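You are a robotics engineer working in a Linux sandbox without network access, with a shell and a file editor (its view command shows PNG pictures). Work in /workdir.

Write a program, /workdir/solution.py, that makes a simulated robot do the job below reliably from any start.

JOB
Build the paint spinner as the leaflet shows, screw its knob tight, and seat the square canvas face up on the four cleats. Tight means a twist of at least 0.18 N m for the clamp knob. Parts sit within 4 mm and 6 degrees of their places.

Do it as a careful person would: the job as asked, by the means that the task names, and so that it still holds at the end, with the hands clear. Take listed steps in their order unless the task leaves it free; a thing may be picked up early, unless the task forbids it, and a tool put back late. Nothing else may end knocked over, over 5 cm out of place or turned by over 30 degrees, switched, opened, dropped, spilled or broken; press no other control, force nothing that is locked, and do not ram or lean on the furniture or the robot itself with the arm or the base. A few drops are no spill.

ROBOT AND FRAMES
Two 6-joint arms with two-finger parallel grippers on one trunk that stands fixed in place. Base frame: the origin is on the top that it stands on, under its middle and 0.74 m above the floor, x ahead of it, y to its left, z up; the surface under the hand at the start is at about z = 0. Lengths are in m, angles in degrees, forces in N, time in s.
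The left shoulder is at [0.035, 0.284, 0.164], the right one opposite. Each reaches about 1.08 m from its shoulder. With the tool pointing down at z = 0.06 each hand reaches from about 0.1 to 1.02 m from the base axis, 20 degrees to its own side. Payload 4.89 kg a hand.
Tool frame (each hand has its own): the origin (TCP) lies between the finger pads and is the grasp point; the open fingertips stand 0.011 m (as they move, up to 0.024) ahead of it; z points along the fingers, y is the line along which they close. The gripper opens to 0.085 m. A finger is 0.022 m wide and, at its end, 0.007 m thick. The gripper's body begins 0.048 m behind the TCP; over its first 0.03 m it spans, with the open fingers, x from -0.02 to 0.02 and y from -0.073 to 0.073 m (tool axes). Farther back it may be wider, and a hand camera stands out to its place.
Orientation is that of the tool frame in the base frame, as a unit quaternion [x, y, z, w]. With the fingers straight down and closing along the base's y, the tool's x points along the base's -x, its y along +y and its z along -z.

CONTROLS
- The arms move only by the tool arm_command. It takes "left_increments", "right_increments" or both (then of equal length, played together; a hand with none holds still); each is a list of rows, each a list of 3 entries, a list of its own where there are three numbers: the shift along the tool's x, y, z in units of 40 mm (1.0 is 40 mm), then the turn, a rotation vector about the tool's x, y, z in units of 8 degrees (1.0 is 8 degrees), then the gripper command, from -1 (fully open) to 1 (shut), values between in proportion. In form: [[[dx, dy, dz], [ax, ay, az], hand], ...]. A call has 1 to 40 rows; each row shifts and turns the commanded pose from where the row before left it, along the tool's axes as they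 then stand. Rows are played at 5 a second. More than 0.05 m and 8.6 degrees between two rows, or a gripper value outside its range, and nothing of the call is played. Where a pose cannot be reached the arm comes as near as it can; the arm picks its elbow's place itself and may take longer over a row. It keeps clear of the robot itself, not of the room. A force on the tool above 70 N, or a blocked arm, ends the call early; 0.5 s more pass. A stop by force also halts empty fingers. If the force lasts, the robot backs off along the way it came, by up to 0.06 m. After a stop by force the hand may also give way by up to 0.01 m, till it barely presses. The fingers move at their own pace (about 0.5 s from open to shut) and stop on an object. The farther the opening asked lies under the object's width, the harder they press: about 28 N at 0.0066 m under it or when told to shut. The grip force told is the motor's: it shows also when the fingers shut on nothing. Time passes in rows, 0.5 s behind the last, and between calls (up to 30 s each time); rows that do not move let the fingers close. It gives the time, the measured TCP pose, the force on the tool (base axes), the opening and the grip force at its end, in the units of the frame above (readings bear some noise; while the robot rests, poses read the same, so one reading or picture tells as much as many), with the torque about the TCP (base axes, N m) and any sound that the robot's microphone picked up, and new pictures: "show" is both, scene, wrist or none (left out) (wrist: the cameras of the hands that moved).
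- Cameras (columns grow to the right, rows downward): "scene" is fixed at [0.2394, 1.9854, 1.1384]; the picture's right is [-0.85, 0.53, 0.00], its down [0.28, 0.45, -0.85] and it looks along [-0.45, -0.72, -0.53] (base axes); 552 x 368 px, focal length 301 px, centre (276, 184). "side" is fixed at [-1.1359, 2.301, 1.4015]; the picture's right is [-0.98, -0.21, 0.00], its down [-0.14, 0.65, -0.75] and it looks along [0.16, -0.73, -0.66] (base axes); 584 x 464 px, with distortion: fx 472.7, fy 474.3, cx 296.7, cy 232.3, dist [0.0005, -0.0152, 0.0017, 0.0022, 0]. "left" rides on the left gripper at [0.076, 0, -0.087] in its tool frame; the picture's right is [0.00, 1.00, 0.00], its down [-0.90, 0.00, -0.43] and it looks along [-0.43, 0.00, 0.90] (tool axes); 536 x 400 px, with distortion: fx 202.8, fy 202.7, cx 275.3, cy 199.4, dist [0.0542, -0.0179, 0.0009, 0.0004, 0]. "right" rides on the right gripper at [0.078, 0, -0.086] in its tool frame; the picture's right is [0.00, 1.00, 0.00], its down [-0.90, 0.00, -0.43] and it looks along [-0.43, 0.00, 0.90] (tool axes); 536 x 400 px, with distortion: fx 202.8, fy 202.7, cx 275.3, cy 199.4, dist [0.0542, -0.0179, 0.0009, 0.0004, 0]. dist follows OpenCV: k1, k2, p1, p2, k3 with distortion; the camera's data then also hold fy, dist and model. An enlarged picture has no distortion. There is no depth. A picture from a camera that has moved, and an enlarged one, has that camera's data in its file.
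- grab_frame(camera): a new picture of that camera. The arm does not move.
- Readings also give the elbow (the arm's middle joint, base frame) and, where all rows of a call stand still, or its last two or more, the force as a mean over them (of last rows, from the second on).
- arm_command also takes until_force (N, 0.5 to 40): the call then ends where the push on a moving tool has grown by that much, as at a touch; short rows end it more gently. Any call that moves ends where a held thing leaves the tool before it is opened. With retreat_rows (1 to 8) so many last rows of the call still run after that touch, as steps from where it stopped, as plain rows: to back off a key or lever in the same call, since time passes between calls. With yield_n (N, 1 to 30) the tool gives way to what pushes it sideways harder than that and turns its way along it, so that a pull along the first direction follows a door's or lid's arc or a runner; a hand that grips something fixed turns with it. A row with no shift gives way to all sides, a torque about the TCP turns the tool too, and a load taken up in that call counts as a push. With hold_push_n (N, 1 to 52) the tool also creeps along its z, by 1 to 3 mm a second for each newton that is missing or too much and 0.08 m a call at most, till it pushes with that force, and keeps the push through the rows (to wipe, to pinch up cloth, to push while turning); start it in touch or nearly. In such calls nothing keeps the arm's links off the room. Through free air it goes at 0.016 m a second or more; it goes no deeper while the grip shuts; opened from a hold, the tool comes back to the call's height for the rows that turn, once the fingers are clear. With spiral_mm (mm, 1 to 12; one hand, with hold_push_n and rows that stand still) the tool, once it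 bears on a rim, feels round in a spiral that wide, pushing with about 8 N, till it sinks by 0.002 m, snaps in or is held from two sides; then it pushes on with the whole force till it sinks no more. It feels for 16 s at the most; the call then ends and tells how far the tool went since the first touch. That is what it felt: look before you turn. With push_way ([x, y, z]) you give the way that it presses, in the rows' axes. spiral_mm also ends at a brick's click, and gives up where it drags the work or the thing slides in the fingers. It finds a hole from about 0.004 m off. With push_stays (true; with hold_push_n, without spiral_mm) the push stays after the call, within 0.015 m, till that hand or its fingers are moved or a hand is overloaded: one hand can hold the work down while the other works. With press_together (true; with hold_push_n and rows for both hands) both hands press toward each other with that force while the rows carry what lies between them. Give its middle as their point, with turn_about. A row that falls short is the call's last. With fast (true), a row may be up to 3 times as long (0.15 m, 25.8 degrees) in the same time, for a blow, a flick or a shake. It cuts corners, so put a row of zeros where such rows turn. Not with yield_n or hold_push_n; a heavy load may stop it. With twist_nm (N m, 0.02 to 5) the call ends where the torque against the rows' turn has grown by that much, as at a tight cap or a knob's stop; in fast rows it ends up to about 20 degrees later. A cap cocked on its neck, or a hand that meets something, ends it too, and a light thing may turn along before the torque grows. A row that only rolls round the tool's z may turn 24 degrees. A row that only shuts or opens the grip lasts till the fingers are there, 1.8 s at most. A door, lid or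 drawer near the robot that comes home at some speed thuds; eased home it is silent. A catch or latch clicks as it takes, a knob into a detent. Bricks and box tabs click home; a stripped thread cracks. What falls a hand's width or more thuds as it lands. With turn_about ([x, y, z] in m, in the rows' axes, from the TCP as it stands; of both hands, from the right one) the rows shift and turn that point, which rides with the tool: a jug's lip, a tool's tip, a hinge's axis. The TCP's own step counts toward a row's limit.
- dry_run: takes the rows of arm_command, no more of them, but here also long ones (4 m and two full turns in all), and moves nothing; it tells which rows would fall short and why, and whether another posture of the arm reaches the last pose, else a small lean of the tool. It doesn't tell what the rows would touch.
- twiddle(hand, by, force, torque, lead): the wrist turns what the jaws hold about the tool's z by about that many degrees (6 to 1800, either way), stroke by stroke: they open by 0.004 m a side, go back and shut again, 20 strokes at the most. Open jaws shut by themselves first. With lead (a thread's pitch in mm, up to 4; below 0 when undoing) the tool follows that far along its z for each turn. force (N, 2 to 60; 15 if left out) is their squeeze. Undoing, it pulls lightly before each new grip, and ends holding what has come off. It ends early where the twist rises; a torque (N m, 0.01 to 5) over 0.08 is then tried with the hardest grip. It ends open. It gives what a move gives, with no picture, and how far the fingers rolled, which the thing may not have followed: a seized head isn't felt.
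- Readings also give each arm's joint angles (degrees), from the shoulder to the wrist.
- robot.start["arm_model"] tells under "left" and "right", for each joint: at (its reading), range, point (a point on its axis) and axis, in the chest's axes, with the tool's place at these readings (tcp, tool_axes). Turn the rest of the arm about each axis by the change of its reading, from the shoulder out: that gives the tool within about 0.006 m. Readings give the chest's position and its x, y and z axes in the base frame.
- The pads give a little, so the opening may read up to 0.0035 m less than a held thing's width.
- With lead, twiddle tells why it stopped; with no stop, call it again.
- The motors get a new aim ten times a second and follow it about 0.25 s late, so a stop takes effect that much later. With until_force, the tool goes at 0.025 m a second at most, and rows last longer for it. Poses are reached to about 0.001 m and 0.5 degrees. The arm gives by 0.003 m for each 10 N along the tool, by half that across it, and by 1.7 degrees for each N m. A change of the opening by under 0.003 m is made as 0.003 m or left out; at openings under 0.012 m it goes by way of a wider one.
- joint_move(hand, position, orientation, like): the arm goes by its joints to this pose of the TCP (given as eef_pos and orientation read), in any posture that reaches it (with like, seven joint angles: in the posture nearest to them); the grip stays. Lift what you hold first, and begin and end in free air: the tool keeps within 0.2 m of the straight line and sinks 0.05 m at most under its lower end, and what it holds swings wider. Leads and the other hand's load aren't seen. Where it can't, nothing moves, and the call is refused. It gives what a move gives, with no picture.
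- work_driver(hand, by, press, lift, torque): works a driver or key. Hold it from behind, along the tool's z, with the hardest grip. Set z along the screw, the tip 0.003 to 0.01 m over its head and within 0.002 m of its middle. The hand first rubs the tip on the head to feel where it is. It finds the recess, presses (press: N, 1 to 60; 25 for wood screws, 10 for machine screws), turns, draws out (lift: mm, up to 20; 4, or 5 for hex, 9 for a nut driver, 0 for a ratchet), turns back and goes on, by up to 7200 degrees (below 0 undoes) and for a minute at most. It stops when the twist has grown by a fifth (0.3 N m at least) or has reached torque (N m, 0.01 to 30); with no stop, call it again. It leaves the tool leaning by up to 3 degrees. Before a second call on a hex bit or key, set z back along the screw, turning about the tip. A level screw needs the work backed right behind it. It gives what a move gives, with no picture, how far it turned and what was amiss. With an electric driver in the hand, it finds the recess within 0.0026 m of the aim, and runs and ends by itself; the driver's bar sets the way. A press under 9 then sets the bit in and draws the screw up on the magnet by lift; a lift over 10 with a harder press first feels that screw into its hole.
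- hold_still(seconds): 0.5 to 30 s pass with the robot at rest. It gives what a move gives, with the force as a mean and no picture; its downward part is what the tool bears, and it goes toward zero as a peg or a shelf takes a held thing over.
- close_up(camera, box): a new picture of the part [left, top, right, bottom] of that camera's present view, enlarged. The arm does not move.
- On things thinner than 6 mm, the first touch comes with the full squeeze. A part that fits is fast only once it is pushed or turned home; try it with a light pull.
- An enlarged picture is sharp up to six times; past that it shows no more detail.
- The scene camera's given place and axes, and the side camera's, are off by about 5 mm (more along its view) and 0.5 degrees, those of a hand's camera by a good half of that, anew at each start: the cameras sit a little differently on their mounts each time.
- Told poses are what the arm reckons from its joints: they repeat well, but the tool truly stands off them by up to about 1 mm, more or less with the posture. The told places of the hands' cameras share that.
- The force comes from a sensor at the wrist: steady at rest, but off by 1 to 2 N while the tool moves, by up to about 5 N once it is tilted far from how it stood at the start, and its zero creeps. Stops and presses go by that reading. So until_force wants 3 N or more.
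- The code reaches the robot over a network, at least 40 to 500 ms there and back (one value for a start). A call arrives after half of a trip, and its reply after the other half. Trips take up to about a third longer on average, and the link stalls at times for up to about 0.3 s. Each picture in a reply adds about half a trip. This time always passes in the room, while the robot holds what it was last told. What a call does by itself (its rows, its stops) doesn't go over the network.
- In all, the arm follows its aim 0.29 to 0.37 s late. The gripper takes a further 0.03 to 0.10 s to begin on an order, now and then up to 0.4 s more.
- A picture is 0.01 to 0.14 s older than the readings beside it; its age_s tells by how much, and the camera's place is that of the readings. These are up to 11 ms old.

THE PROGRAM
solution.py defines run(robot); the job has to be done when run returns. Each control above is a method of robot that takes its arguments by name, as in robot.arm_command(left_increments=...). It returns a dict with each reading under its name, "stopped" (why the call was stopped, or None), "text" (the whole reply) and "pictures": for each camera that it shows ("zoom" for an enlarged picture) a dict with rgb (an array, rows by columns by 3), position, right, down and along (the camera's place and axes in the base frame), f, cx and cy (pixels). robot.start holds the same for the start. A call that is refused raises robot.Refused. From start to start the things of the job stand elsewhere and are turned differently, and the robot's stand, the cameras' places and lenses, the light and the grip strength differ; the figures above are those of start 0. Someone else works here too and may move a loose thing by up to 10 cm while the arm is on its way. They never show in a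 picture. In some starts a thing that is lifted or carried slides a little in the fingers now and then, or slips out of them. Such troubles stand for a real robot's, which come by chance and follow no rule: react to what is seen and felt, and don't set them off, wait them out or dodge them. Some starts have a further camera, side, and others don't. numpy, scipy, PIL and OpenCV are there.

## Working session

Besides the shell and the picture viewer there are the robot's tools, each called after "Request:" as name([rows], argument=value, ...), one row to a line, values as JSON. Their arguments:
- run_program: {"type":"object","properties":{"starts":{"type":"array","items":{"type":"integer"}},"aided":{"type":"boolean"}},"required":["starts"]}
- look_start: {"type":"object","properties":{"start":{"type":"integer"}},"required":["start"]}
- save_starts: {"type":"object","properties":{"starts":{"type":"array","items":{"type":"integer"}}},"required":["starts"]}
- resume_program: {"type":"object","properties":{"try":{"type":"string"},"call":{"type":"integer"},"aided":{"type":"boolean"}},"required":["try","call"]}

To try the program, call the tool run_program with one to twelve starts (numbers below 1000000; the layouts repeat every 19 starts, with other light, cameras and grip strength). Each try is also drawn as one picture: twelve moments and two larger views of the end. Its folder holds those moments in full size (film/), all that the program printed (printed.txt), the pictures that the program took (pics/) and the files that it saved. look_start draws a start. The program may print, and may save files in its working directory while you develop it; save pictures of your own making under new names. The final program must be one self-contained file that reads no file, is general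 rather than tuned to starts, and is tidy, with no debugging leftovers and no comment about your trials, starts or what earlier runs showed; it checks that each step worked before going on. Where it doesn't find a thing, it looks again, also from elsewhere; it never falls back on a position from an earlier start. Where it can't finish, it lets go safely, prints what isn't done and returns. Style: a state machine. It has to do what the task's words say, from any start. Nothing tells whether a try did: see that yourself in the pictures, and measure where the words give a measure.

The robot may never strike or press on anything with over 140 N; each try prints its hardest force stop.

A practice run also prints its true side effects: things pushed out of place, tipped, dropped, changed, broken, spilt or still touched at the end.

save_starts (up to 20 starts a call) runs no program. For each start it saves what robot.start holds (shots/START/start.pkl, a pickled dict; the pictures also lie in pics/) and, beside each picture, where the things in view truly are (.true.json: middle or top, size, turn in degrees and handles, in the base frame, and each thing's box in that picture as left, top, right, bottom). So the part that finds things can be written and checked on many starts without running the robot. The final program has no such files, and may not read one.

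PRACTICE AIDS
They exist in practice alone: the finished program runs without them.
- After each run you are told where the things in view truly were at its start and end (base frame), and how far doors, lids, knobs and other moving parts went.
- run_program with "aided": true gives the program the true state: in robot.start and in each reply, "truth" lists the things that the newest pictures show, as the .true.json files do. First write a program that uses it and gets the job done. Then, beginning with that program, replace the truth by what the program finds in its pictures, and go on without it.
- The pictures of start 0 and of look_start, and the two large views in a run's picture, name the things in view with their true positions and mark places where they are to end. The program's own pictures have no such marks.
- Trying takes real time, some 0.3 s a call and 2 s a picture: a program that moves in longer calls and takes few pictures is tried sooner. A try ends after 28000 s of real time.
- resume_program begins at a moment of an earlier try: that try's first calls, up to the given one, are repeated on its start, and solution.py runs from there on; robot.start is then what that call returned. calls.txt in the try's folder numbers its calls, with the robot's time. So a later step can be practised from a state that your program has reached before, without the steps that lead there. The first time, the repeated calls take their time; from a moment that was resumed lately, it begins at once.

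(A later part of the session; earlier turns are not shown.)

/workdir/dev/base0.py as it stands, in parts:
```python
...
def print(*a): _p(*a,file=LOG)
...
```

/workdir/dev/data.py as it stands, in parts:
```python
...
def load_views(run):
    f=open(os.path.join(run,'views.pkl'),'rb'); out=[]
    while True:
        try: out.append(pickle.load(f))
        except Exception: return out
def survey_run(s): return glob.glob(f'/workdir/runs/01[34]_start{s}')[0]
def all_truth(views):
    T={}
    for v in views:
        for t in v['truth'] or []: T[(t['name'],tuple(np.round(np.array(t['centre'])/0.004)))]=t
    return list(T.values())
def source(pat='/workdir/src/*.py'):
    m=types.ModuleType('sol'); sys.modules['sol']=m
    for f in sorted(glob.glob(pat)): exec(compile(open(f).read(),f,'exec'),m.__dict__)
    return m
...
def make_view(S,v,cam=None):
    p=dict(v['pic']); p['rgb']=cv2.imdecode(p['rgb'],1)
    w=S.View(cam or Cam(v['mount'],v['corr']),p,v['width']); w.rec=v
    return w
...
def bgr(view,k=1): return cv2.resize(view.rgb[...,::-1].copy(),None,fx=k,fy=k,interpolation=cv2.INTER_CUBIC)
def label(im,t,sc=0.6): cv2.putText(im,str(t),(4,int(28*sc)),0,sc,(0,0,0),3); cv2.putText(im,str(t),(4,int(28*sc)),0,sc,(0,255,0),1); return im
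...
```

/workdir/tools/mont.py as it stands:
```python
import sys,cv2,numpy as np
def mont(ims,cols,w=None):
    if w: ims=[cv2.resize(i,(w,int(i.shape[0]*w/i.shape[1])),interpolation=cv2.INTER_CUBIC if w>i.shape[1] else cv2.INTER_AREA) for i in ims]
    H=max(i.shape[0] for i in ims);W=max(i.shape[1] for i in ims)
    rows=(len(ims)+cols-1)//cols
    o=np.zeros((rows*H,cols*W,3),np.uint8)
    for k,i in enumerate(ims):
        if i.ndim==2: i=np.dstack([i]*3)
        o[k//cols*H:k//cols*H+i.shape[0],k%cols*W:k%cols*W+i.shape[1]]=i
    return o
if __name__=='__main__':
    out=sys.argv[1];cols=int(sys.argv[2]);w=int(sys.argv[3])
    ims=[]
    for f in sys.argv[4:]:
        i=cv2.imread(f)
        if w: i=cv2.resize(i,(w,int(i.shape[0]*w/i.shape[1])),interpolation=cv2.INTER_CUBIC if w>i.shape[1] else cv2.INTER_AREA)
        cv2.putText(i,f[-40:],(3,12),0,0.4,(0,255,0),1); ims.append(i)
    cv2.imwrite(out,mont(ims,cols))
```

```bash
cd /workdir && cat src/f_scene.py src/g_plan.py
```

```text
# ------------------------------------------------------------------------------------ finding things

RINGS = (BEARING, WASHER, KNOB)
LIKELY = 0.38                       # the least merit of a sighting


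def level_grid(xs, ys, cell, z):
    x, y = np.meshgrid(np.arange(*xs, cell), np.arange(*ys, cell))
    return np.dstack([x, y, np.full_like(x, z)])


def ring_hints(view):
    """Places where a disc of about the size of the bearing, washer and knob has a hole."""
    cell, height = 1.25 * MM, 0.018
    rows, columns = view.rgb.shape[:2]
    seen = view.on_level([(0, 0), (columns, 0), (0, rows), (columns, rows)], height)
    low, high = np.maximum(seen.min(0), view.eye - 0.4), np.minimum(seen.max(0), view.eye + 0.4)
    grid = level_grid((low[0], high[0]), (low[1], high[1]), cell, height)
    level = cv2.remap(view.rgb, np.float32(view.project(grid)), None, cv2.INTER_LINEAR, borderMode=cv2.BORDER_REPLICATE)
    runs = edge_directions(*contrast(level, 1.0))
    u, v = np.meshgrid(*[np.arange(-18, 19)] * 2)
    score = 1.0
    for radius, spread in ((16.3, 1.8), (5.5, 2.2)):
        band = np.exp(-((np.hypot(u, v) * cell / MM - radius) / spread) ** 2)
        kernel = band / band.sum() * np.exp(2j * np.arctan2(v, u))
        match = cv2.filter2D(runs[..., 0], -1, kernel.real) + cv2.filter2D(runs[..., 1], -1, kernel.imag)
        score = score * np.maximum(match, 0) ** (2 / 3 if radius > 10 else 1 / 3)
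    peaks = (score == cv2.dilate(score, np.ones((21, 21)))) & (score > 0.2)
    return [(place, 0.0) for place in grid[peaks][np.argsort(-score[peaks])[:6]]]


def blob_hints(view, shape, mask):
    """Places and headings of the patches of a mask that are big enough to be this shape."""
    count, labels, stats, _ = cv2.connectedComponentsWithStats(cv2.morphologyEx(mask, cv2.MORPH_OPEN, np.ones((3, 3))))
    hints = []
    for label in np.flatnonzero(stats[1:, cv2.CC_STAT_AREA] > 60) + 1:
        places = view.on_level(np.argwhere(labels == label)[:, ::-1], 0.03 if shape.height > 0.03 else 0.018)
        area = len(places) * view.pixel_size(places.mean(0)) ** 2
        if 0.2 < area / min(4 * shape.radius * shape.height, 2.5 * shape.radius ** 2):
            middle, sides, angle = cv2.minAreaRect(np.float32(places[:, :2]))
            hints.append((np.r_[middle, places[0, 2]], angle + 90 * (sides[0] < sides[1])))
    return hints


def bright_strips(view):
    """A mask of what is white, narrow, and brighter than what lies beside it."""
    blue = cv2.GaussianBlur(np.float32(view.rgb[..., 2]), (0, 0), 1)
    size = int(0.045 / view.pixel_size(view.on_level(view.centre, 0)))
    strips = (blue > 1.17 * cv2.morphologyEx(blue, cv2.MORPH_OPEN, np.ones((size, size)))) & (view.hsv[..., 2] > 0.6)
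    return strips * view.mask("white")


def ways_to_lie(shape, yaw, near_edge):
    """Lists of the orientations in which a part can rest, the likeliest list first."""
    def around(tilt, spins=(0,), step=10):
        return [turn((0, 0, a)) @ turn((0, tilt, 0)) @ turn((0, 0, b)) for a in range(0, 360, step) for b in spins]

    def along(*rolls):
        return [turn((0, 0, yaw + d)) @ turn((roll, 0, 0)) for roll in rolls for d in np.arange(-3, 3.1, 0.75)]

    standing = [turn((0, 0, a)) for a in np.arange(0, shape.symmetry or 1, 7.5)]
    if shape is CLEAT:
        return [standing + around(80)] + [around(62) + around(98)] * near_edge
    if shape is HUB:
        return [standing, around(60, (0, 30, 60)), around(90, (0, 30, 60)) + around(140, (0, 45))]
    if shape in (LOWER_ARM, UPPER_ARM):
        return [along(0), along(-90, 90)]
    return [standing] + [around(16, step=45) + around(27, step=30)] * (near_edge and shape is not FOOT)


class Scene:
    """What is known of the things on the table."""

    def __init__(self):
        self.board, self.leaflets, self.room = (Thing(shape) for shape in (BOARD, LEAFLETS, ROOM))
        self.mast = Thing(MAST, np.eye(4))
        self.parts = [Thing(shape) for shape in (FOOT, BEARING, HUB, LOWER_ARM, UPPER_ARM, WASHER, KNOB,
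                                                 CLEAT, CLEAT, CLEAT, CLEAT, CANVAS)]
        self.foot, self.bearing, self.hub, self.lower, self.upper, self.washer, self.knob = self.parts[:7]
        self.cleats, self.canvas = self.parts[7:11], self.parts[11]
        self.seats = {}             # the parts that are built in, with their poses in the spinner's frame

    def find_board(self, views):
        grid = level_grid((0.0, 0.8), (-0.8, 0.8), 2.5 * MM, BOARD_SIZE[2])
        wood = np.uint8(sum(sample(view.mask("wood"), view.project(grid)) for view in views) > 0)
        wood = cv2.morphologyEx(cv2.morphologyEx(wood, cv2.MORPH_CLOSE, np.ones((3, 3))), cv2.MORPH_OPEN, np.ones((9, 9)))
        best = (0, None)
        for yaw in np.arange(-20, 20.1, 1.0):
            outline = apply(upright((0, 0, 0), yaw), BOARD.solids[0].corners)[:, :2] / (2.5 * MM) + 200
            kernel = cv2.fillConvexPoly(np.zeros((401, 401), np.float32), cv2.convexHull(np.int32(outline.round())), 1)
            cover = cv2.filter2D(np.float32(wood), -1, kernel / kernel.sum(), borderType=cv2.BORDER_CONSTANT)
            if cover.max() > best[0]:
                best = cover.max(), upright(grid[cover > cover.max() - 0.002].mean(0) * (1, 1, 0), yaw)
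        if best[0] < 0.6:
            raise Trouble("the board was not found")
        fit = Fit(views, BOARD, best[1], (0.02, 0.02, 0, 0, 0, 3), reach=12 * MM)
        self.board.pose = self.leaflets.pose = fit.pose
        self.room.pose = upright(fit.pose[:3, 3])

    def off_board(self, points):
        """How far each point lies outside the board's outline; it is negative inside."""
        return (np.abs(apply(inverse(self.board.pose), points)[..., :2]) - BOARD_SIZE[:2] / 2).max(-1)

    def resting(self, shape, rotation, middle):
        """The pose of a part with its middle over this point, let down onto board or table."""
        place = pose(middle - rotation @ shape.middle, rotation)
        corners = apply(place, shape.corners)
        ground = BOARD_SIZE[2] * (self.off_board(corners) < 0)
        if shape is WASHER and norm((apply(self.board.pose, WASHER_STAND) - middle)[:2]) < 0.012:
            ground = WASHER_STAND[2]
        return shifted(place, UP * (ground - corners[:, 2]).max())

    def open_to_view(self, view, point, screens):
        """Whether the point lies over the table, well within the view, and behind nothing."""
        return (view.inside(view.project(point), 12) and self.room.distance([point - 0.06 * UP])[0] < 0
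                and not any(screen.hides([point], view.eye, -2 * MM)[0] for screen in screens)
                and not self.leaflets.hides([view.on_level(view.project(point), 0.0)], view.eye)[0])

    def examine(self, view, shape, place, yaw, reach, screens=()):
        """How well the shape, resting near this place, explains the view, and its pose there."""
        best = (0.0, None)
        for rank, rotations in enumerate(ways_to_lie(shape, yaw, bool(abs(self.off_board(place)) < 0.022))):
            if best[0] > (0.9 if shape in RINGS else 0.62):
                break
            guesses = []
            for rotation in rotations:
                height = apply(self.resting(shape, rotation, place), shape.middle)[2]
                guesses.append(self.resting(shape, rotation, view.on_level(view.project(place), height)))
            for guess in search(view, shape, guesses, reach, screens, keep=3):
                loose = 1.0 if tilt_of(guess) > 1 else 0.1
                fit = Fit([view], shape, guess, (0.003, 0.003, 0.002 * loose, 4 * loose, 4 * loose, 6), screens)
                best = max(best, (0.92 ** rank * merit(view, shape, fit, screens), fit.pose), key=lambda pair: pair[0])
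        return best

    def sightings(self, view, shape):
        """The merits and poses of whatever looks like this shape in a wide view."""
        if shape in RINGS:
            hints = view.rings
        else:
            hints = blob_hints(view, shape, bright_strips(view) if shape is LOWER_ARM else view.mask(shape.colour))
        screens = [part for part in self.known() if part is self.canvas or part in self.seats]
        reach = 0.006 if shape in RINGS else 0.6 * shape.radius
        found = [self.examine(view, shape, place, yaw, reach, screens) for place, yaw in hints
                 if self.open_to_view(view, place, screens)]
        return [sighting for sighting in found if sighting[0] > LIKELY]

    def find_canvas(self, views):
        guess = self.board.pose @ RACK
        best = (LIKELY, None)
        for view in views:
            if view.inside(view.project(apply(guess, CANVAS.middle))):
                fit = Fit([view], CANVAS, search(view, CANVAS, [guess], 0.04)[0], (0.003, 0.003, 0.001, 1, 2, 2))
                best = max(best, (merit(view, CANVAS, fit), fit.pose), key=lambda pair: pair[0])
        self.canvas.pose = best[1]

    def find(self, views, wanted):
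        """Gives the wanted parts the poses at which the views show them best, or None."""
        for part in wanted:
            part.pose = None
        if self.canvas in wanted:
            self.find_canvas(views)
        ranked = []
        for shape in {part.shape for part in wanted} - {CANVAS}:
            found = [(value, Thing(shape, place)) for view in views for value, place in self.sightings(view, shape)]
            for value, thing in found:
                agreeing = [v for v, other in found if other is not thing and norm(other.middle - thing.middle) < 0.012]
                ranked.append((value + 0.5 * max(agreeing + [0.7 * value]), thing))
        for value, thing in sorted(ranked, key=lambda pair: -pair[0]):
            taken = any(part.distance([thing.middle])[0] < 0.004 for part in self.known())
            waiting = [part for part in wanted if part.shape is thing.shape and part.pose is None]
            if waiting and not taken and (thing.shape not in RINGS or value > 0.9):
                waiting[0].pose = thing.pose

    def known(self, *but):
        return [part for part in self.parts if part.pose is not None and part not in but]

    def obstacles(self, *but):
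        return [self.room, self.mast, self.board, self.leaflets] + self.known(*but)

    @functools.cache
    def parks(self, arm):
        """The postures in which an idle arm can wait."""
        space = Space([self.room, self.mast, self.leaflets])
        return [park for park in (Posture(arm, q) for q in PARKS)
                if park.is_clear(space) and space.gap(park.hand[:, :3], park.hand[:, 3]) > 0.02]


# ---------------------------------------------------------------------------------------- planning

FAR = 0.03                          # gaps wider than this need not be known
TRAVEL_FLOOR = 0.085                # the hands travel above every loose part
HAND_SPHERES = np.array([(0, side * y, z, r) for side in (-1, 1) for y, z, r in ((30, 0, 30), (38, -40, 38), (33, -80, 42))]
                        + [(82, 0, -98, 26), (50, 0, -118, 22), (-33, 0, -100, 36)]) * MM
PARKS = [np.array([swivel, lift, bend, lift + bend, 90.0, -15.0])
         for swivel in (-25, -50, -75, -105, 10) for lift, bend in ((-22, 80), (-36, 100), (-30, 60))]


class Space:
    """A set of things to keep clear of."""

    def __init__(self, things):
        solids = [(solid, thing.pose) for thing in things for solid in thing.shape.solids]
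        self.planes = [solid.planes @ inverse(place) for solid, place in solids]
        self.low, self.high = (np.array([bound(apply(place, solid.corners), 0) for solid, place in solids]).reshape(-1, 3)
                               for bound in (np.min, np.max))

    def gap(self, points, radii=0.0):
        radii = np.broadcast_to(radii, len(points))
        gap, pad = FAR, FAR + radii.max()
        for k in np.flatnonzero(np.all((self.low < points.max(0) + pad) & (self.high > points.min(0) - pad), axis=1)):
            near = np.all((points > self.low[k] - pad) & (points < self.high[k] + pad), axis=1)
            if near.any():
                gap = min(gap, ((points[near] @ self.planes[k][:, :3].T + self.planes[k][:, 3]).max(1) - radii[near]).min())
        return gap


def sphere_gap(a, b):
    return (cdist(a[:, :3], b[:, :3]) - a[:, 3:] - b[:, 3]).min()


def hand_points(tool, opening):
    return apply(tool, np.vstack([fingers_at(tool, opening).shape.skin, WRIST.skin]))


class Posture:
    """An arm at certain joint angles, as spheres."""

    def __init__(self, arm, q):
        self.arm, self.q, self.tool = arm, q, arm.model.forward(q)
        self.branch = 1 if q[4] >= 0 else -1
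        self.inner, self.outer = arm.model.spheres(q)
        self.hand = np.c_[apply(self.tool, HAND_SPHERES[:, :3]), HAND_SPHERES[:, 3]]
        self.spheres = np.vstack([self.inner, self.outer, self.hand])

    @staticmethod
    def at(arm, tool, branch=1):
        """The posture for a pose of the tool, or None if there is none that steers well."""
        q = arm.model.solve(tool, branch)
        return Posture(arm, q) if q is not None and 11 < abs(q[4]) < 165 else None

    def is_clear(self, space, margin=0.012):
        """Whether the links keep clear of the space, and the arm of itself."""
        links = np.vstack([self.inner[10:], self.outer])
        return (sphere_gap(np.vstack([self.outer[9:], self.hand]), self.inner[:21]) > margin + 0.005
                and sphere_gap(np.vstack([self.outer[-4:], self.hand]), self.outer[:9]) > margin
                and space.gap(links[:, :3], links[:, 3]) > margin)

    def meets(self, other, margin=0.022):
        return sphere_gap(self.spheres, other.spheres) < margin

    @property
    def strain(self):
        """How awkward it is: near a joint's limit, folded up, stretched out, singular or across."""
        bend, wrist, roll = self.q[2], abs(self.q[4]), abs(self.q[5])
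        return (max(bend - 143, 0) / 10 + max(55 - bend, 0) / 25 + max(30 - wrist, wrist - 150, 0) / 8
                + max(roll - 140, 0) / 20 + roll / 600 + 3 * max(-self.arm.model.side * self.tool[1, 3] - 0.1, 0))


class Router:
    """Finds the way of an arm, with what it holds, from one pose in free air to another."""

    def __init__(self, scene, arm, opening, load=None, grip=None):
        self.arm, self.opening = arm, opening
        self.space = Space(scene.obstacles(load))
        self.load = apply(grip, load.shape.skin) if load else np.empty((0, 3))

    def body(self, tool):
        return np.vstack([hand_points(tool, self.opening), apply(tool, self.load)])

    def gap(self, tool):
        return self.space.gap(self.body(tool))

    def allows(self, posture, other, margin, floor=0.0):
        if posture is None or not posture.is_clear(self.space, 0.008) or posture.meets(other, 0.016):
            return False
        load = np.c_[apply(posture.tool, self.load[::7]), np.full(len(self.load[::7]), 0.02)]
        if len(load) and sphere_gap(load, np.vstack([other.spheres, posture.inner, posture.outer[:16]])) < 0:
            return False
        body = self.body(posture.tool)
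        return body[:, 2].min() > floor and self.space.gap(body) > margin

    def exits(self, start, other):
        """Ways out of a tight spot: lists of postures that lead up from it, the shortest first."""
        margin = min(self.gap(start.tool) - 0.001, 0.006)
        rise = max(TRAVEL_FLOOR + 0.008 - self.body(start.tool)[:, 2].min(), 0.0)
        found = []
        for way in [UP] + [unit(UP - 2 * start.tool[:3, 2])] * bool(start.tool[2, 2] > -0.99):
            ladder = [start]
            for height in np.arange(rise % 0.02, 0.33, 0.02):
                posture = Posture.at(self.arm, shifted(start.tool, way / way[2] * height), start.branch)
                if not self.allows(posture, other, margin):
                    break
                ladder = ladder + [posture]
                if height > rise - 0.001 and self.gap(posture.tool) > 0.018:
                    found.append(ladder)
        return sorted(found, key=len)

    def crossing(self, a, b, other, margin=0.016, floor=TRAVEL_FLOOR - 0.005):
        count = int(max(np.abs(b.q - a.q).max() / 6, norm(b.tool[:3, 3] - a.tool[:3, 3]) / 0.028)) + 1
        postures = [Posture(self.arm, q) for q in np.linspace(a.q, b.q, count + 1)]
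        order = sorted(range(1, count), key=lambda k: k % 4)
        return postures if all(self.allows(postures[k], other, margin, floor) for k in order) else None

    def route(self, start, goal, other):
        """Postures that lead from start to goal past the other arm's posture, or None."""
        if norm(goal.tool[:3, 3] - start.tool[:3, 3]) < 0.05 and np.abs(goal.q - start.q).max() < 25:
            direct = self.crossing(start, goal, other, min(self.gap(start.tool), self.gap(goal.tool), 0.01) - 0.002, 0)
            if direct:
                return direct
        ups, downs = self.exits(start, other), self.exits(goal, other)
        if not ups or not downs:
            return None
        pairs = {tuple(next((k for k, way in enumerate(ways) if way[-1].tool[2, 3] > height), len(ways) - 1)
                       for ways in (ups, downs)) for height in np.arange(0.1, 0.5, 0.04)}
        for via in [None] + [Posture.at(self.arm, pose((x, y * self.arm.model.side, 0.33), tool_down()))
                             for x, y in ((0.36, 0.15), (0.38, -0.1), (0.42, 0.38))]:
            for up, down in sorted(pairs):
                stops = [stop for stop in (ups[up][-1], via, downs[down][-1]) if stop]
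                legs = [self.crossing(a, b, other) for a, b in zip(stops, stops[1:])]
                if all(legs):
                    return ups[up] + [posture for leg in legs for posture in leg] + downs[down][::-1]
        return None


class Hold(NamedTuple):
    """A way to hold a part, in millimetres in its frame."""
    width: float
    height: float                   # of the point between the pads
    lowest: float                   # how low the fingertips may go
    pitches: tuple                  # how far the hand may lean from the part's axis
    cost: float = 0.0
    along: float = 0.0              # where along an arm
    depth: float = 10.0             # how far the fingertips go past the point at most


SHALLOW, STEEP = (0, 10, 20, 30, 40), (0, 10, 20, 30, 40, 50, 60, 75, 90)
ARM_HOLDS = [Hold(22, 6, 1.8, SHALLOW[:3], cost, side * x) for side in (-1, 1) for x, cost in ((43, 0), (58, 1), (79, 3))]
HOLDS = {BEARING: [Hold(31, 5, 1.8, SHALLOW)], WASHER: [Hold(31, 2, -2, SHALLOW)], KNOB: [Hold(35, 10, 2.5, SHALLOW)],
         HUB: [Hold(58, 29, 17, STEEP), Hold(8, 53, 44, STEEP, 1.5)], LOWER_ARM: ARM_HOLDS, UPPER_ARM: ARM_HOLDS,
         CLEAT: [Hold(27, 36.3, 23, STEEP), Hold(27, 36.3, 23, STEEP, 0.8, depth=5), Hold(10, 43, 39.3, SHALLOW, 2.5)]}


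class Grasp(NamedTuple):
    tool: np.ndarray                # in the part's frame
    width: float
    cost: float


def grasp_at(point, closing, fingers, depth, width, cost, aside=0.0):
    """The grasp that has this point between the pads, `depth` behind the fingertips."""
    axes = np.column_stack([np.cross(closing, fingers), closing, fingers])
    return Grasp(pose(point - axes @ (aside, 0, fingertip_reach(width) - depth), axes), width, cost)


def grasps(part):
    if part.shape is CANVAS:
        top = max((heading(a) for a in range(0, 360, 90)), key=lambda way: part.pose[2, :3] @ way)
        return [grasp_at(0.065 * top + along * np.cross(UP, top), side * UP, turn((0, 0, lean)) @ -top, 0.009, 0.017,
                         abs(lean) / 40 + 30 * abs(along))
                for lean in range(-45, 46, 15) for side in (-1, 1) for along in (0, -0.015, 0.015)]
    level = azimuth_of(np.cross(part.pose[2, :3], UP))
    azimuths = (-90, 90) if part.shape.symmetry == 180 else level + np.arange(0, 360, 15)
    found = []
    for hold, azimuth in itertools.product(HOLDS[part.shape], azimuths):
        for pitch in sorted({side * pitch for pitch in hold.pitches for side in (-1, 1)}):
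            room, lean = hold.height - hold.lowest, np.radians(abs(pitch))
            aside = np.clip(-pitch / 4, -5, 5) * (room < 10)
            depth = min((room - (11 - abs(aside)) * np.sin(lean)) / max(np.cos(lean), 0.01), hold.depth)
            if depth > 0:
                found.append(grasp_at(np.array([hold.along, 0, hold.height]) * MM, heading(azimuth),
                                      turn(pitch * heading(azimuth)) @ -UP, depth * MM, hold.width * MM,
                                      hold.cost + abs(pitch) / (15 if room < 10 else 60), aside * MM))
    return found


def lean_of(tool):
    return angle_between(tool[:3, 2], -UP)


def lean_cost(tool):
    lean = lean_of(tool)
    return lean / 25 + (lean / 45) ** 2


class Reach(NamedTuple):
    """How a hand comes in to a pose: from `hover` straight to `there`, with its fingers so far apart."""
    cost: float
    there: Posture
    hover: Posture
    opening: float


class Planner:
    """Chooses the arm, the grasp and the postures with which to take a part to one of some goals."""

    def __init__(self, scene, part, shunned=()):
        self.scene, self.part, self.shunned = scene, part, shunned
        self.everything = Space(scene.obstacles(part))
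        self.fixed = Space([scene.room, scene.board] + [thing for thing in scene.seats if thing is not part])
        self.loose = Space([scene.mast, scene.leaflets] + scene.known(part, *scene.seats))
        self.screens = [scene.mast, scene.leaflets] + scene.known(part, *scene.seats)

    def reach(self, arm, tool, back, openings, branch=1):
        postures = [Posture.at(arm, shifted(tool, k * back), branch) for k in (0, 1)]
        if not all(posture and posture.is_clear(self.everything) for posture in postures):
            return None
        cost = max(p.strain for p in postures) + lean_cost(tool)
        cost += sum(3 for hand, old in self.shunned if hand is arm and norm(turn_vector((inverse(old) @ tool)[:3, :3])) < 25
                    and norm(old[:3, 3] - tool[:3, 3]) < 0.04)
        options = []
        for rank, opening in enumerate(openings):
            points = hand_points(tool, opening)
            gap = min(self.loose.gap(points + k * back) for k in (0, 0.3, 0.65, 1))
            if gap > 0.003 and min(self.fixed.gap(points + k * back) for k in (0, 0.5, 1)) > 0.001:
                options.append(Reach(cost + 0.7 * rank + 4 * max(1 - gap / 0.014, 0) ** 2, *postures, opening))
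                if gap > 0.009:
                    break
        if not options:
            return None
        above = Posture.at(arm, shifted(tool, back + 0.07 * UP), branch) or postures[1]
        for rank, park in enumerate(self.scene.parks(arm.other)):
            if not any(posture.meets(park) for posture in (above, *postures)):
                best = min(options, key=lambda option: option.cost)
                return best._replace(cost=best.cost + 0.5 * (rank > 0))
        return None

    def sees(self, reach, point):
        eye = (reach.hover.tool @ reach.hover.arm.camera.mount)[:3, 3]
        return not any(screen.hides([point], eye, 0.008) for screen in self.screens if screen.distance([point])[0] > 0.009)

    def pick(self, arm, grasp):
        tool = self.part.pose @ grasp.tool
        if lean_of(tool) > 62:
            return None
        tip = apply(tool, (0, 0, fingertip_reach(grasp.width)))
        rise = self.part.corners[:, 2].max() - tip[2] + 0.03
        openings = [min(grasp.width + spare, FULL_OPENING) for spare in (0.018, 0.009)]
        for way in [UP] + [-tool[:3, 2]] * (lean_of(tool) > 5):
            reach = self.reach(arm, tool, way * rise / max(way[2], 0.7), openings)
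            if reach and abs(way @ tool[:3, 1]) < 0.12:
                return reach._replace(cost=reach.cost + grasp.cost + 5 * (not self.sees(reach, self.part.middle)))
        return None

    def put(self, arm, grip, width, goals, rise, budget=np.inf):
        """The best way to bring the part, held at `grip`, down onto one of the goals."""
        tools = [goal @ inverse(grip) for goal in goals]
        branches = (1, -1) if lean_of(tools[0]) > 70 else (1,)
        postures = [Posture.at(arm, tool, branch) for tool in tools for branch in branches]
        best = None
        for posture in sorted(filter(None, postures), key=lambda posture: round(posture.strain, 1)):
            if posture.strain + lean_cost(posture.tool) + 0.1 > budget:
                break
            reach = self.reach(arm, posture.tool, rise * UP, [width + 0.01], posture.branch)
            if reach and reach.cost < budget:
                best, budget = reach, reach.cost
        return best

    def transfer(self, arms, goals, rise, most_lean=91):
        """The grasp and the two reaches that cost least, or None."""
        options = [(grasp.cost + lean_cost(self.part.pose @ grasp.tool) + lean_cost(goals[0] @ grasp.tool), grasp)
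                   for grasp in grasps(self.part) if lean_of(goals[0] @ grasp.tool) <= most_lean]
        best, budget = None, np.inf
        for least, grasp in sorted(options, key=lambda option: option[0]):
            if least + 0.4 > budget:
                break
            for arm in arms:
                pick = self.pick(arm, grasp)
                put = pick and self.put(arm, inverse(grasp.tool), grasp.width, goals, rise, budget - pick.cost)
                if put:
                    best, budget = (grasp, pick, put), pick.cost + put.cost
        return best
```

```bash
cd /workdir && cat dev/rec.py dev/data.py dev/t_calib.py dev/t_plan.py dev/x_survey.py dev/t_find.py
```

```text
# ---- development only
import pickle, time, traceback
np.set_printoptions(precision=4,suppress=True,linewidth=200)
LOG=open('log.txt','w',buffering=1)
def log(*a): print(*a,file=LOG)
VIEWS=open('views.pkl','wb'); NV=[0]; TRUTH={}; TAG=['']; NC=[0]
_call=Rig.call
def call(self,control,**kw):
    r=_call(self,control,**kw); NC[0]+=1
    if r.get('truth') and r.get('pictures'): TRUTH['last']=r['truth']
    if control=='close_up':
        arm=self.left if kw['camera']=='left' else self.right
        p=dict(r['pictures']['zoom']); p['rgb']=cv2.imencode('.png',np.ascontiguousarray(p['rgb']))[1]
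        pickle.dump(dict(i=NV[0],tag=TAG[0],pic=p,hand=arm.name,mount=arm.camera.mount,corr=arm.camera.correction,width=arm.width,truth=r.get('truth'),q=arm.joints,call=NC[0]),VIEWS); VIEWS.flush(); NV[0]+=1
    elif control!='dry_run':
        opt={k:v for k,v in kw.items() if 'increments' not in k and k not in('push_way','like','position','orientation')}
        extra=[x for x in r['text'].split('\n') if not x.startswith(('left_','right_','chest','time_s','head','left joints','right joints','stopped'))]
        if (opt and control!='hold_still') or r['stopped'] or extra:
            h=kw.get('hand') or ('left' if 'left_increments' in kw else 'right')
            st=r['stopped']; st='TOUCH' if st and 'changed by as much' in st else st
            log(f'  #{NC[0]}',control[:7],h,opt,r[h+'_eef_pos'],'F',r[h+'_contact_force'],'w',r[h+'_width'],st or '',extra or '')
    return r
Rig.call=call
"""offline access to recorded runs"""
import pickle, glob, os, sys, types
import numpy as np, cv2
np.set_printoptions(precision=4,suppress=True,linewidth=200)
def load_views(run):
    f=open(os.path.join(run,'views.pkl'),'rb'); out=[]
    while True:
        try: out.append(pickle.load(f))
        except Exception: return out
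def survey_run(s): return glob.glob(f'/workdir/runs/01[34]_start{s}')[0]
def all_truth(views):
    T={}
    for v in views:
        for t in v['truth'] or []: T[(t['name'],tuple(np.round(np.array(t['centre'])/0.004)))]=t
    return list(T.values())
def source(pat='/workdir/src/*.py'):
    m=types.ModuleType('sol'); sys.modules['sol']=m
    for f in sorted(glob.glob(pat)): exec(compile(open(f).read(),f,'exec'),m.__dict__)
    return m
class Cam:
    def __init__(s,mount,corr): s.mount=mount; s.correction=corr
def make_view(S,v,cam=None):
    p=dict(v['pic']); p['rgb']=cv2.imdecode(p['rgb'],1)
    w=S.View(cam or Cam(v['mount'],v['corr']),p,v['width']); w.rec=v
    return w
sys.path.insert(0,'/workdir/tools')
from mont import mont
def draw_solids(S,im,view,shape,T,col=(0,255,0),k=1):
    for so in shape.solids:
        P=S.apply(T,so.skin(0.02)); P=P[S.apply(S.inverse(view.pose),P)[:,2]>0.01]
        if len(P)>2: cv2.polylines(im,[cv2.convexHull(((view.project(P)+.5)*k*16-8).astype(np.int32))],True,col,1,cv2.LINE_AA,4)
def draw_outline(S,im,view,shape,T,col=(0,255,0),k=1):
    P,_=shape.outline(S.apply(S.inverse(T),view.eye))
    for p in (view.project(S.apply(T,P))+.5)*k-.5:
        if abs(p).max()<5000: cv2.circle(im,(int(p[0]*16),int(p[1]*16)),14,col,-1,cv2.LINE_AA,4)
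def bgr(view,k=1): return cv2.resize(view.rgb[...,::-1].copy(),None,fx=k,fy=k,interpolation=cv2.INTER_CUBIC)
def label(im,t,sc=0.6): cv2.putText(im,str(t),(4,int(28*sc)),0,sc,(0,0,0),3); cv2.putText(im,str(t),(4,int(28*sc)),0,sc,(0,255,0),1); return im
def ring_peaks(S,items,rs,zs,n=8,x0=0):
    """items: (view, pose, screens); strongest (r,z) rings in mm"""
    from scipy.ndimage import maximum_filter
    A=np.linspace(0,2*np.pi,90,endpoint=False); rim=np.c_[np.cos(A),np.sin(A),0*A]; tan=np.cross([0,0,1],rim)
    H=np.zeros((len(zs),len(rs))); N=H+1e-6
    for v,T in items:
        ax,ay=v.slopes(1.4)
        for i,z in enumerate(zs):
            P=S.apply(T,(rs[:,None,None]*rim+[x0,0,z])*1e-3); p=v.project(P); t=S.unit(v.project(P+1e-4*tan@T[:3,:3].T)-p)
            gx,gy=S.sample(ax,p),S.sample(ay,p)
            a=((gx*t[...,1:]-gy*t[...,:1])**2).sum(2); b=((gx*t[...,:1]+gy*t[...,1:])**2).sum(2)
            H[i]+=(a**.25-b**.25).sum(1); N[i]+=v.inside(p).sum(1)
    H/=N; I=np.argwhere(H==maximum_filter(H,(9,7))); I=sorted(I,key=lambda k:-H[tuple(k)])[:n]
    return [(round(float(rs[j]),2),round(float(zs[i]),2),round(float(H[i,j]),2)) for i,j in I]
def true_things(S,T):
    SH={'spinner foot':S.FOOT,'thrust bearing':S.BEARING,'spinner hub':S.HUB,'brass washer':S.WASHER,'clamp knob':S.KNOB,'canvas cleat':S.CLEAT,'lower arm':S.LOWER_ARM,'upper arm':S.UPPER_ARM,'square canvas':S.CANVAS}
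    out=[]
    for t in T:
        if t['name'] in SH:
            sh=SH[t['name']]; Q=S.turn((0,0,t['yaw']))
            if sh is S.CANVAS and t['tilt']>80: Q=S.turn((0,0,t['yaw']+90))@S.turn((0,-90,0))
            th=S.Thing(sh,S.pose(t['centre']-Q@sh.middle,Q)); th.truth=t; out.append(th)
    return out
import sys,time,pickle; sys.path.insert(0,'/workdir/dev')
from data import *
from scipy.optimize import least_squares
S=source()
SP=S.SPINDLE_TIP
C={}; E=[]
for s in range(19):
    R=load_views(survey_run(s)); T=all_truth(R); F=np.array([t for t in T if t['name']=='spinner foot'][0]['centre']); F[2]=0.009
    out=[]
    for h in('left','right'):
        V=[];PX=[];sh=[]
        for r in [r for r in R if r['tag']=='calib' and r['hand']==h]:
            v=make_view(S,r)
            g=S.search(v,S.FOOT,[S.pose(F)],0.012)[0]
            g=S.search(v,SP,[g],0.004)[0]
            f=S.Fit([v],SP,g,(.003,.003,.003,0,0,0)); V.append(v); PX.append(v.project(S.apply(f.pose,SP.middle))); sh.append(f.share)
        def res(x):
            c=S.pose(x[3:6],S.turn(x[6:9])); r=[]
            for v,p in zip(V,PX):
                v.camera.correction=c; r+=list((v.project(x[:3])-p)*v.pixel_size(x[:3])/0.00012)
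            return np.r_[r,x[3:6]/0.003,x[6:9]/0.25,(x[2]-F[2]-SP.middle[2])/0.0003]
        o=least_squares(res,np.r_[F+SP.middle,np.zeros(6)],x_scale=[.001]*6+[.1]*3); x=o.x
        C[s,h]=S.pose(x[3:6],S.turn(x[6:9])); E.append(np.r_[(x[:3]-F-SP.middle)*1e3,x[3:6]*1e3,x[6:9],np.sqrt((o.fun[:12]**2).mean())*0.12,min(sh)])
E=np.array(E); np.set_printoptions(precision=2)
print(E[:12]); print('mean',E.mean(0)); print('std',E.std(0)); print('max',abs(E).max(0)); print('L-R',(E[::2,:3]-E[1::2,:3]).std(0),abs(E[::2,:3]-E[1::2,:3]).max(0),E[:,-1].min())
pickle.dump(C,open('/workdir/dev/corr.pkl','wb'))
import sys,time,pickle; sys.path.insert(0,'/workdir/dev')
from data import *
from multiprocessing import Pool
S=source('/workdir/src/[a-g]_*.py'); FOUND=pickle.load(open('/workdir/dev/found.pkl','rb'))
class Rb: start=pickle.load(open('/workdir/shots/0/start.pkl','rb'))
SPIN=float(sys.argv[1])
def one(s):
    rig=S.Rig(Rb); sc=S.Scene(); sc.board.pose=sc.leaflets.pose=FOUND[s][0]; sc.room.pose=S.upright(FOUND[s][0][:3,3])
    for p,T in zip(sc.parts,FOUND[s][1:]): p.pose=T
    if s==16: sc.lower.pose=S.upright((.345,.28,.009),90)
    F=S.upright(sc.foot.pose[:3,3],SPIN); sc.seats[sc.foot]=np.eye(4); out='%2d '%s; t0=time.time()
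    for k,(p,z) in enumerate(zip(sc.parts[1:],(24,34,66,66,81.5,82,67,67,67,67,105.3))):
        seat=F@S.upright(np.array([0,0,z*1e-3])+(S.heading(90*k)*S.CLEAT_HOLE if p.shape is S.CLEAT else 0),90*(p is sc.upper)+45*(p is sc.canvas))
        goals=[seat@S.upright((0,0,0),a) for a in range(0,360,p.shape.symmetry or 15)]
        pl=S.Planner(sc,p).transfer(rig.arms,goals,0.07 if p is not sc.canvas else 0.04)
        if pl:
            g,pick,put=pl; arm=pick.there.arm; pk=sc.parks(arm.other)
            R1=S.Router(sc,arm,pick.opening); R2=S.Router(sc,arm,g.width,p,S.inverse(g.tool)); r1=r2=None
            for o in pk:
                if not pick.there.meets(o) and not pick.hover.meets(o) and (r1:=R1.route(sc.parks(arm)[0],pick.hover,o)): break
            r2=any(R2.route(pick.hover,put.hover,o2) for o2 in pk if not any(x.meets(o2) for x in (pick.hover,put.hover,put.there)))
            c=pick.cost+put.cost
            if c>4 or not r1 or not r2: out+=' %s:%s c%.1f l%d/%d w%d p%d%s%s |'%(p.name[:3],arm.name[0],c,S.lean_of(pick.there.tool),S.lean_of(put.there.tool),g.width*1e3,pk.index(o),'' if r1 else ' NOROUTE1','' if r2 else ' NOROUTE2')
            if p is sc.canvas: out+=' q5 %d az %d'%(put.there.q[4],S.azimuth_of(put.there.tool[:3,2]))
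        else: out+=' %s:NONE |'%p.name
        p.pose=seat; sc.seats[p]=seat
    return out+' %.0fs'%(time.time()-t0)
with Pool(2) as P: print(*P.map(one,range(19)),sep='\n')
def run(robot):
    rig=Rig(robot); L,R=rig.arms
    for a in rig.arms: log(a.name,a.joints,a.model.solve(a.tool),a.model.forward(a.joints)[:3,3]-a.tool[:3,3])
    def go(a,p,yaw=0,pit=0):
        T=pose(p,tool_down(yaw,pit)); q0,q1=a.joints,a.model.solve(T)
        a.glide(*[pose(a.aim[:3,3]*(1-k)+T[:3,3]*k,a.model.forward(q0*(1-k)+q1*k)[:3,:3]) for k in (.25,.5,.75,1)],step=0.045)
    seen={}
    for a in rig.arms: go(a,[0.42,0.38*a.model.side,0.36])
    for a in rig.arms:
        s=a.model.side; TAG[0]='survey'
        for p,pit in (((0.47,0.33,0.34),-12),((0.34,0.33,0.34),-30),((0.27,0.08,0.34),-25),((0.45,0.08,0.34),-12)):
            go(a,[p[0],p[1]*s,p[2]],0,pit); TAG[0]='survey'; v=a.camera.look_wide()
            for t in list(TRUTH['last']):
                if 'leaflet' in t['name'] or 'board' in t['name']: continue
                c=np.array(t['centre']); key=(t['name'],tuple(np.round(c,2)))
                if v.inside(v.project(c),15) and seen.get(key,0)<2 and t['name'] in ('spinner foot','thrust bearing','spinner hub','lower arm','upper arm','brass washer','canvas cleat','square canvas','clamp knob'):
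                    seen[key]=seen.get(key,0)+1+(t['name'] in('spinner foot','lower arm','upper arm') or (t['name']=='canvas cleat' and t['tilt']<5)); TAG[0]='zoom:'+t['name']
                    a.camera.look_at(c,max(t['size'])/2+0.02)
        F=np.array([t for t in TRUTH['last'] if t['name']=='spinner foot'][0]['centre']); F[2]=0.065
        TAG[0]='calib'
        for yaw,off in ((0,(0.07,0.0,0.2)),(-100,(0.05,0.07,0.17)),(-100,(0.01,0,0.12)),(0,(0.02,0,0.06)),(100,(0.01,0,0.12)),(100,(0.05,-0.07,0.17))):
            Rm=tool_down(yaw-s*45); go(a,F-Rm@np.array(off),yaw-s*45); a.camera.look_at(F,0.015)
        TAG[0]='fingers'
        for w in (0.085,0.03):
            a.jaws(w); a.camera.look_at(apply(a.tool,[[0.011,y*(w/2+0.007),z] for y in(-1,1) for z in (-0.028,0.025)]),0.004)
        a.jaws(0.085)
        go(a,[0.42,0.38*a.model.side,0.36])
import sys,time,pickle; sys.path.insert(0,'/workdir/dev')
from data import *
from multiprocessing import Pool
S=source(); C=pickle.load(open('/workdir/dev/corr.pkl','rb')); cv2.setNumThreads(1)
def one(s):
    R=load_views(survey_run(s)); T=all_truth(R); TT=true_things(S,T)
    V=[make_view(S,r,Cam(r['mount'],C[s,r['hand']] if len(sys.argv)<2 else np.eye(4))) for r in R if r['tag']=='survey']; t0=time.time()
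    sc=S.Scene(); sc.find_board(V); sc.find(V,sc.parts); out=[]; mx=0
    for p in sc.parts:
        if p.pose is None: out.append((p.name,'MISSING')); continue
        t=min((t for t in TT if t.shape is p.shape),key=lambda t:np.linalg.norm(t.middle-p.middle)); d=np.linalg.norm(t.middle-p.middle); mx=max(mx,d)
        if d>0.005+0.005*(len(sys.argv)>1) or abs(S.tilt_of(p.pose)-t.truth['tilt'])>8: out.append((p.name,round(d*1e3,1),int(S.tilt_of(p.pose)),t.truth['tilt']))
    return (s,'%.1fs %.1fmm'%(time.time()-t0,mx*1e3),*out),[sc.board.pose]+[p.pose for p in sc.parts]
with Pool(2) as P: RR=P.map(one,range(19))
print(*[r[0] for r in RR])
if len(sys.argv)<2: pickle.dump([r[1] for r in RR],open('/workdir/dev/found.pkl','wb'))
```

View /workdir/start0/pics/000_scene.png

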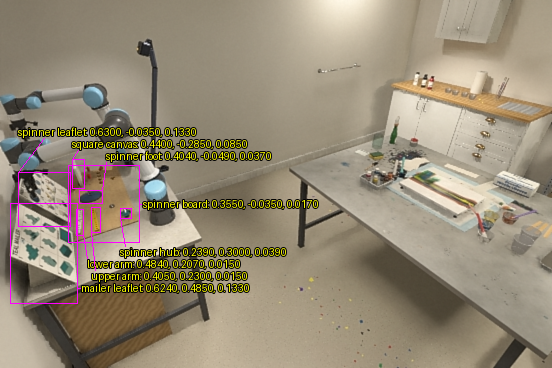

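```bash
cd /workdir && export OMP_NUM_THREADS=1 OPENBLAS_NUM_THREADS=1 && ls runs && cat > /tmp/v.py <<'E'
import sys; sys.path.insert(0,'/workdir/dev')
from data import *
S=source()
R=load_views(survey_run(10))
ims=[label(bgr(make_view(S,r)),r['i']) for r in R if r['tag']=='survey']
print(ims[0].shape)
mont(ims,'/tmp/m.png',4,1600) if False else None
import inspect; print(inspect.getsource(mont))
for t in all_truth(R): print(t['name'],t['centre'],t.get('yaw'),t.get('tilt'))
print(all_truth(R)[3])
E
python3 /tmp/v.py; cat dev/base0.py | head -80; ls runs/009_start1 runs/009_start1/film
```

```text
002_start1
003_start17
004_start1
005_start1
006_start1
007_start1
008_start1
009_start1
010_start1
011_start1
012_start17
013_start0
013_start1
013_start2
013_start3
013_start4
013_start5
013_start6
013_start7
013_start8
013_start9
014_start10
014_start11
014_start12
014_start13
014_start14
014_start15
014_start16
014_start17
014_start18
015_start4
016_start4
(396, 536, 3)
def mont(ims,cols,w=None):
    if w: ims=[cv2.resize(i,(w,int(i.shape[0]*w/i.shape[1])),interpolation=cv2.INTER_CUBIC if w>i.shape[1] else cv2.INTER_AREA) for i in ims]
    H=max(i.shape[0] for i in ims);W=max(i.shape[1] for i in ims)
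    rows=(len(ims)+cols-1)//cols
    o=np.zeros((rows*H,cols*W,3),np.uint8)
    for k,i in enumerate(ims):
        if i.ndim==2: i=np.dstack([i]*3)
        o[k//cols*H:k//cols*H+i.shape[0],k%cols*W:k%cols*W+i.shape[1]]=i
    return o

spinner foot [0.416, -0.014, 0.037] 122.0 0
spinner hub [0.192, 0.343, 0.039] 116.0 0
lower arm [0.337, 0.341, 0.015] -103.0 0
upper arm [0.437, 0.332, 0.015] -105.0 0
canvas cleat [0.383, -0.17, 0.033] -154.0 0
canvas cleat [0.498, -0.258, 0.033] 177.0 0
canvas cleat [0.378, -0.308, 0.021] 93.0 80
canvas cleat [0.327, -0.439, 0.012] 132.0 80
square canvas [0.44, -0.235, 0.085] -90.0 90
clamp knob [0.251, -0.291, 0.017] -141.0 0
mailer leaflet [0.623, 0.535, 0.133] -90.0 0
spinner leaflet [0.63, 0.015, 0.133] -90.0 0
thrust bearing [0.193, 0.038, 0.014] -69.0 0
brass washer [0.245, -0.165, 0.019] -90.0 0
spinner board [0.355, 0.015, 0.017] -90.0 0
{'name': 'upper arm', 'centre': [0.437, 0.332, 0.015], 'size': [0.244, 0.022, 0.012], 'yaw': -105.0, 'tilt': 0, 'foot_top_z': [0.009, 0.021]}
import numpy as np, cv2, pickle, os, sys, time
from scipy.spatial.transform import Rotation as Rot
np.set_printoptions(precision=4,suppress=True,linewidth=160)
A=np.array
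LOG=open('log.txt','w',buffering=1)
_p=print
def print(*a): _p(*a,file=LOG)
def unit(v): v=A(v,float); return v/np.linalg.norm(v)
class Rig:
    def __init__(s, robot):
        s.r=robot; s.last=robot.start; s.grip={h:(-1 if robot.start[h+'_grasp_force']<3 else 1) for h in('left','right')}; s.truth=robot.start.get('truth',[]); s.mount={}; s.K={}; s.shots={}
        s.cmd={}
        for h in ('left','right'):
            s.sync(h)
            s.mount[h]=(A([0.077,0,-0.087]),A([[0,1,0],[-0.9024,0,-0.431],[-0.431,0,0.9024]]).T)
    def pose(s,h):
        return np.array(s.last[h+'_eef_pos']), Rot.from_quat(s.last[h+'_orientation']).as_matrix()
    def sync(s,h): s.cmd[h]=s.pose(h)
    def thing(s,n,i=0): return [t for t in s.truth if t['name']==n][i]
    def rep(s,h,tag=''):
        l=s.last
        print(tag,h,'t',l['time_s'],l[h+'_eef_pos'],l[h+'_orientation'],'F',l[h+'_contact_force'],'T',l[h+'_ft_torque'],'w',l[h+'_width'],l[h+'_grasp_force'],l['stopped'],[x for x in l['text'].split('\n') if not x.startswith(('left_','right_','chest','time_s','head','left joints','right joints'))])
    def move(s,h,p,R=None,step=0.04,tag='move',**kw):
        p=A(p,float)
        p0,R0=s.cmd[h]
        if R is None: R=R0
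        rv=Rot.from_matrix(R0.T@R).as_rotvec()
        n=max(1,int(np.ceil(max(np.linalg.norm(p-p0)/step,np.degrees(np.linalg.norm(rv))/8))))
        n=min(n,40)
        rows=[];Rc=R0
        for i in range(n):
            rows.append([list(Rc.T@(p-p0)/n/0.04),list(np.degrees(rv)/n/8),s.grip[h]])
            Rc=Rc@Rot.from_rotvec(rv/n).as_matrix()
        s.last=s.r.arm_command(**{h+'_increments':rows},**kw)
        s.cmd[h]=(p,R)
        if s.last['stopped']:
            u=unit(p-p0); s.cmd[h]=(p0+u*(u@(s.pose(h)[0]-p0)),R)
        if np.linalg.norm(s.cmd[h][0]-s.pose(h)[0])>0.004: s.sync(h); s.rep(h,'OFF'+str(p))
        elif kw: s.rep(h,tag+str(p))
    def settle(s,h,p,R):
        for i in range(1):
            s.move(h,p,R,tag='settle')
            if np.linalg.norm(s.pose(h)[0]-p)<0.0002: break
    def see(s,n,near=None):
        r=s.r.grab_frame(camera='scene'); L=[t for t in r['truth'] if t['name']==n]
        if not L:
            for c in ('left','right'): L+=[t for t in s.r.grab_frame(camera=c)['truth'] if t['name']==n]
        if not L: print('unseen',n); return None
        t=L[0] if near is None else min(L,key=lambda t:np.linalg.norm(A(t['centre'])-near)); print(t); return t
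    def still(s,h,n,tag='still',**kw):
        s.last=s.r.arm_command(**{h+'_increments':[[[0,0,0],[0,0,0],s.grip[h]]]*n},**kw); s.rep(h,tag)
        if kw: s.sync(h)
    def jaw(s,h,w,n=1):
        s.grip[h]=float(np.clip(1-2*w/0.085,-1,1)); s.still(h,n,'jaw')
    def campose(s,h):
        p,R=s.pose(h); return p+R@s.mount[h][0], R@s.mount[h][1]
    def zoom(s,h,pt,size,name):
        c,C=s.campose(h); q=C.T@(A(pt)-c); x=q[:2]/q[2]; r2=x@x; x=x*(1+0.0542*r2-0.0179*r2*r2)
        u,v=275.3+202.8*x[0],199.4+202.8*x[1]
        hh=max(33.3,202.8*size/2/q[2]); ww=hh*1.34
        box=[int(max(0,u-ww)),int(max(0,v-hh)),int(min(536,u+ww)),int(min(400,v+hh))]
        r=s.r.close_up(camera=h,box=box); z=r['pictures']['zoom']; z['tool']=s.pose(h); z['hand']=h; z['truth']=r.get('truth'); z['tools']={k:s.pose(k) for k in ('left','right')}
        s.shots[name]=z; cv2.imwrite(name+'.png',z['rgb'][...,::-1]); pickle.dump(s.shots,open('shots.pkl','wb'))
        return z
    def view(s,h,pt,az,el,d):
        # camera looks along azimuth az, el below the horizon; fingers at the bottom of the picture
        a,e=np.radians([az,el]); al=A([np.cos(a)*np.cos(e),np.sin(a)*np.cos(e),-np.sin(e)]); ri=A([np.sin(a),-np.cos(a),0]); 
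        C=np.stack([ri,np.cross(al,ri),al],1); R=C@s.mount[h][1].T
        return A(pt)-al*d-R@s.mount[h][0],R
def toolR(yaw,pitch=0):
    R=np.array([[-1,0,0],[0,1,0],[0,0,-1.]])
    return Rot.from_euler('z',yaw,degrees=True).as_matrix()@Rot.from_euler('y',-pitch,degrees=True).as_matrix()@R
runs/009_start1:
bearing_done.png
calls.txt
film
film.png
hub_done.png
log.txt
lower_done.png
pics
printed.txt
shots.pkl
solution.py
tw0.png
tw1.png
tw2.png
tw3.png
upper_done.png
washer_done.png

runs/009_start1/film:
00_0s.png
01_22s.png
02_46s.png
03_72s.png
04_99s.png
05_139s.png
06_175s.png
07_208s.png
08_241s.png
09_337s.png
10_422s.png
11_424s.png
```

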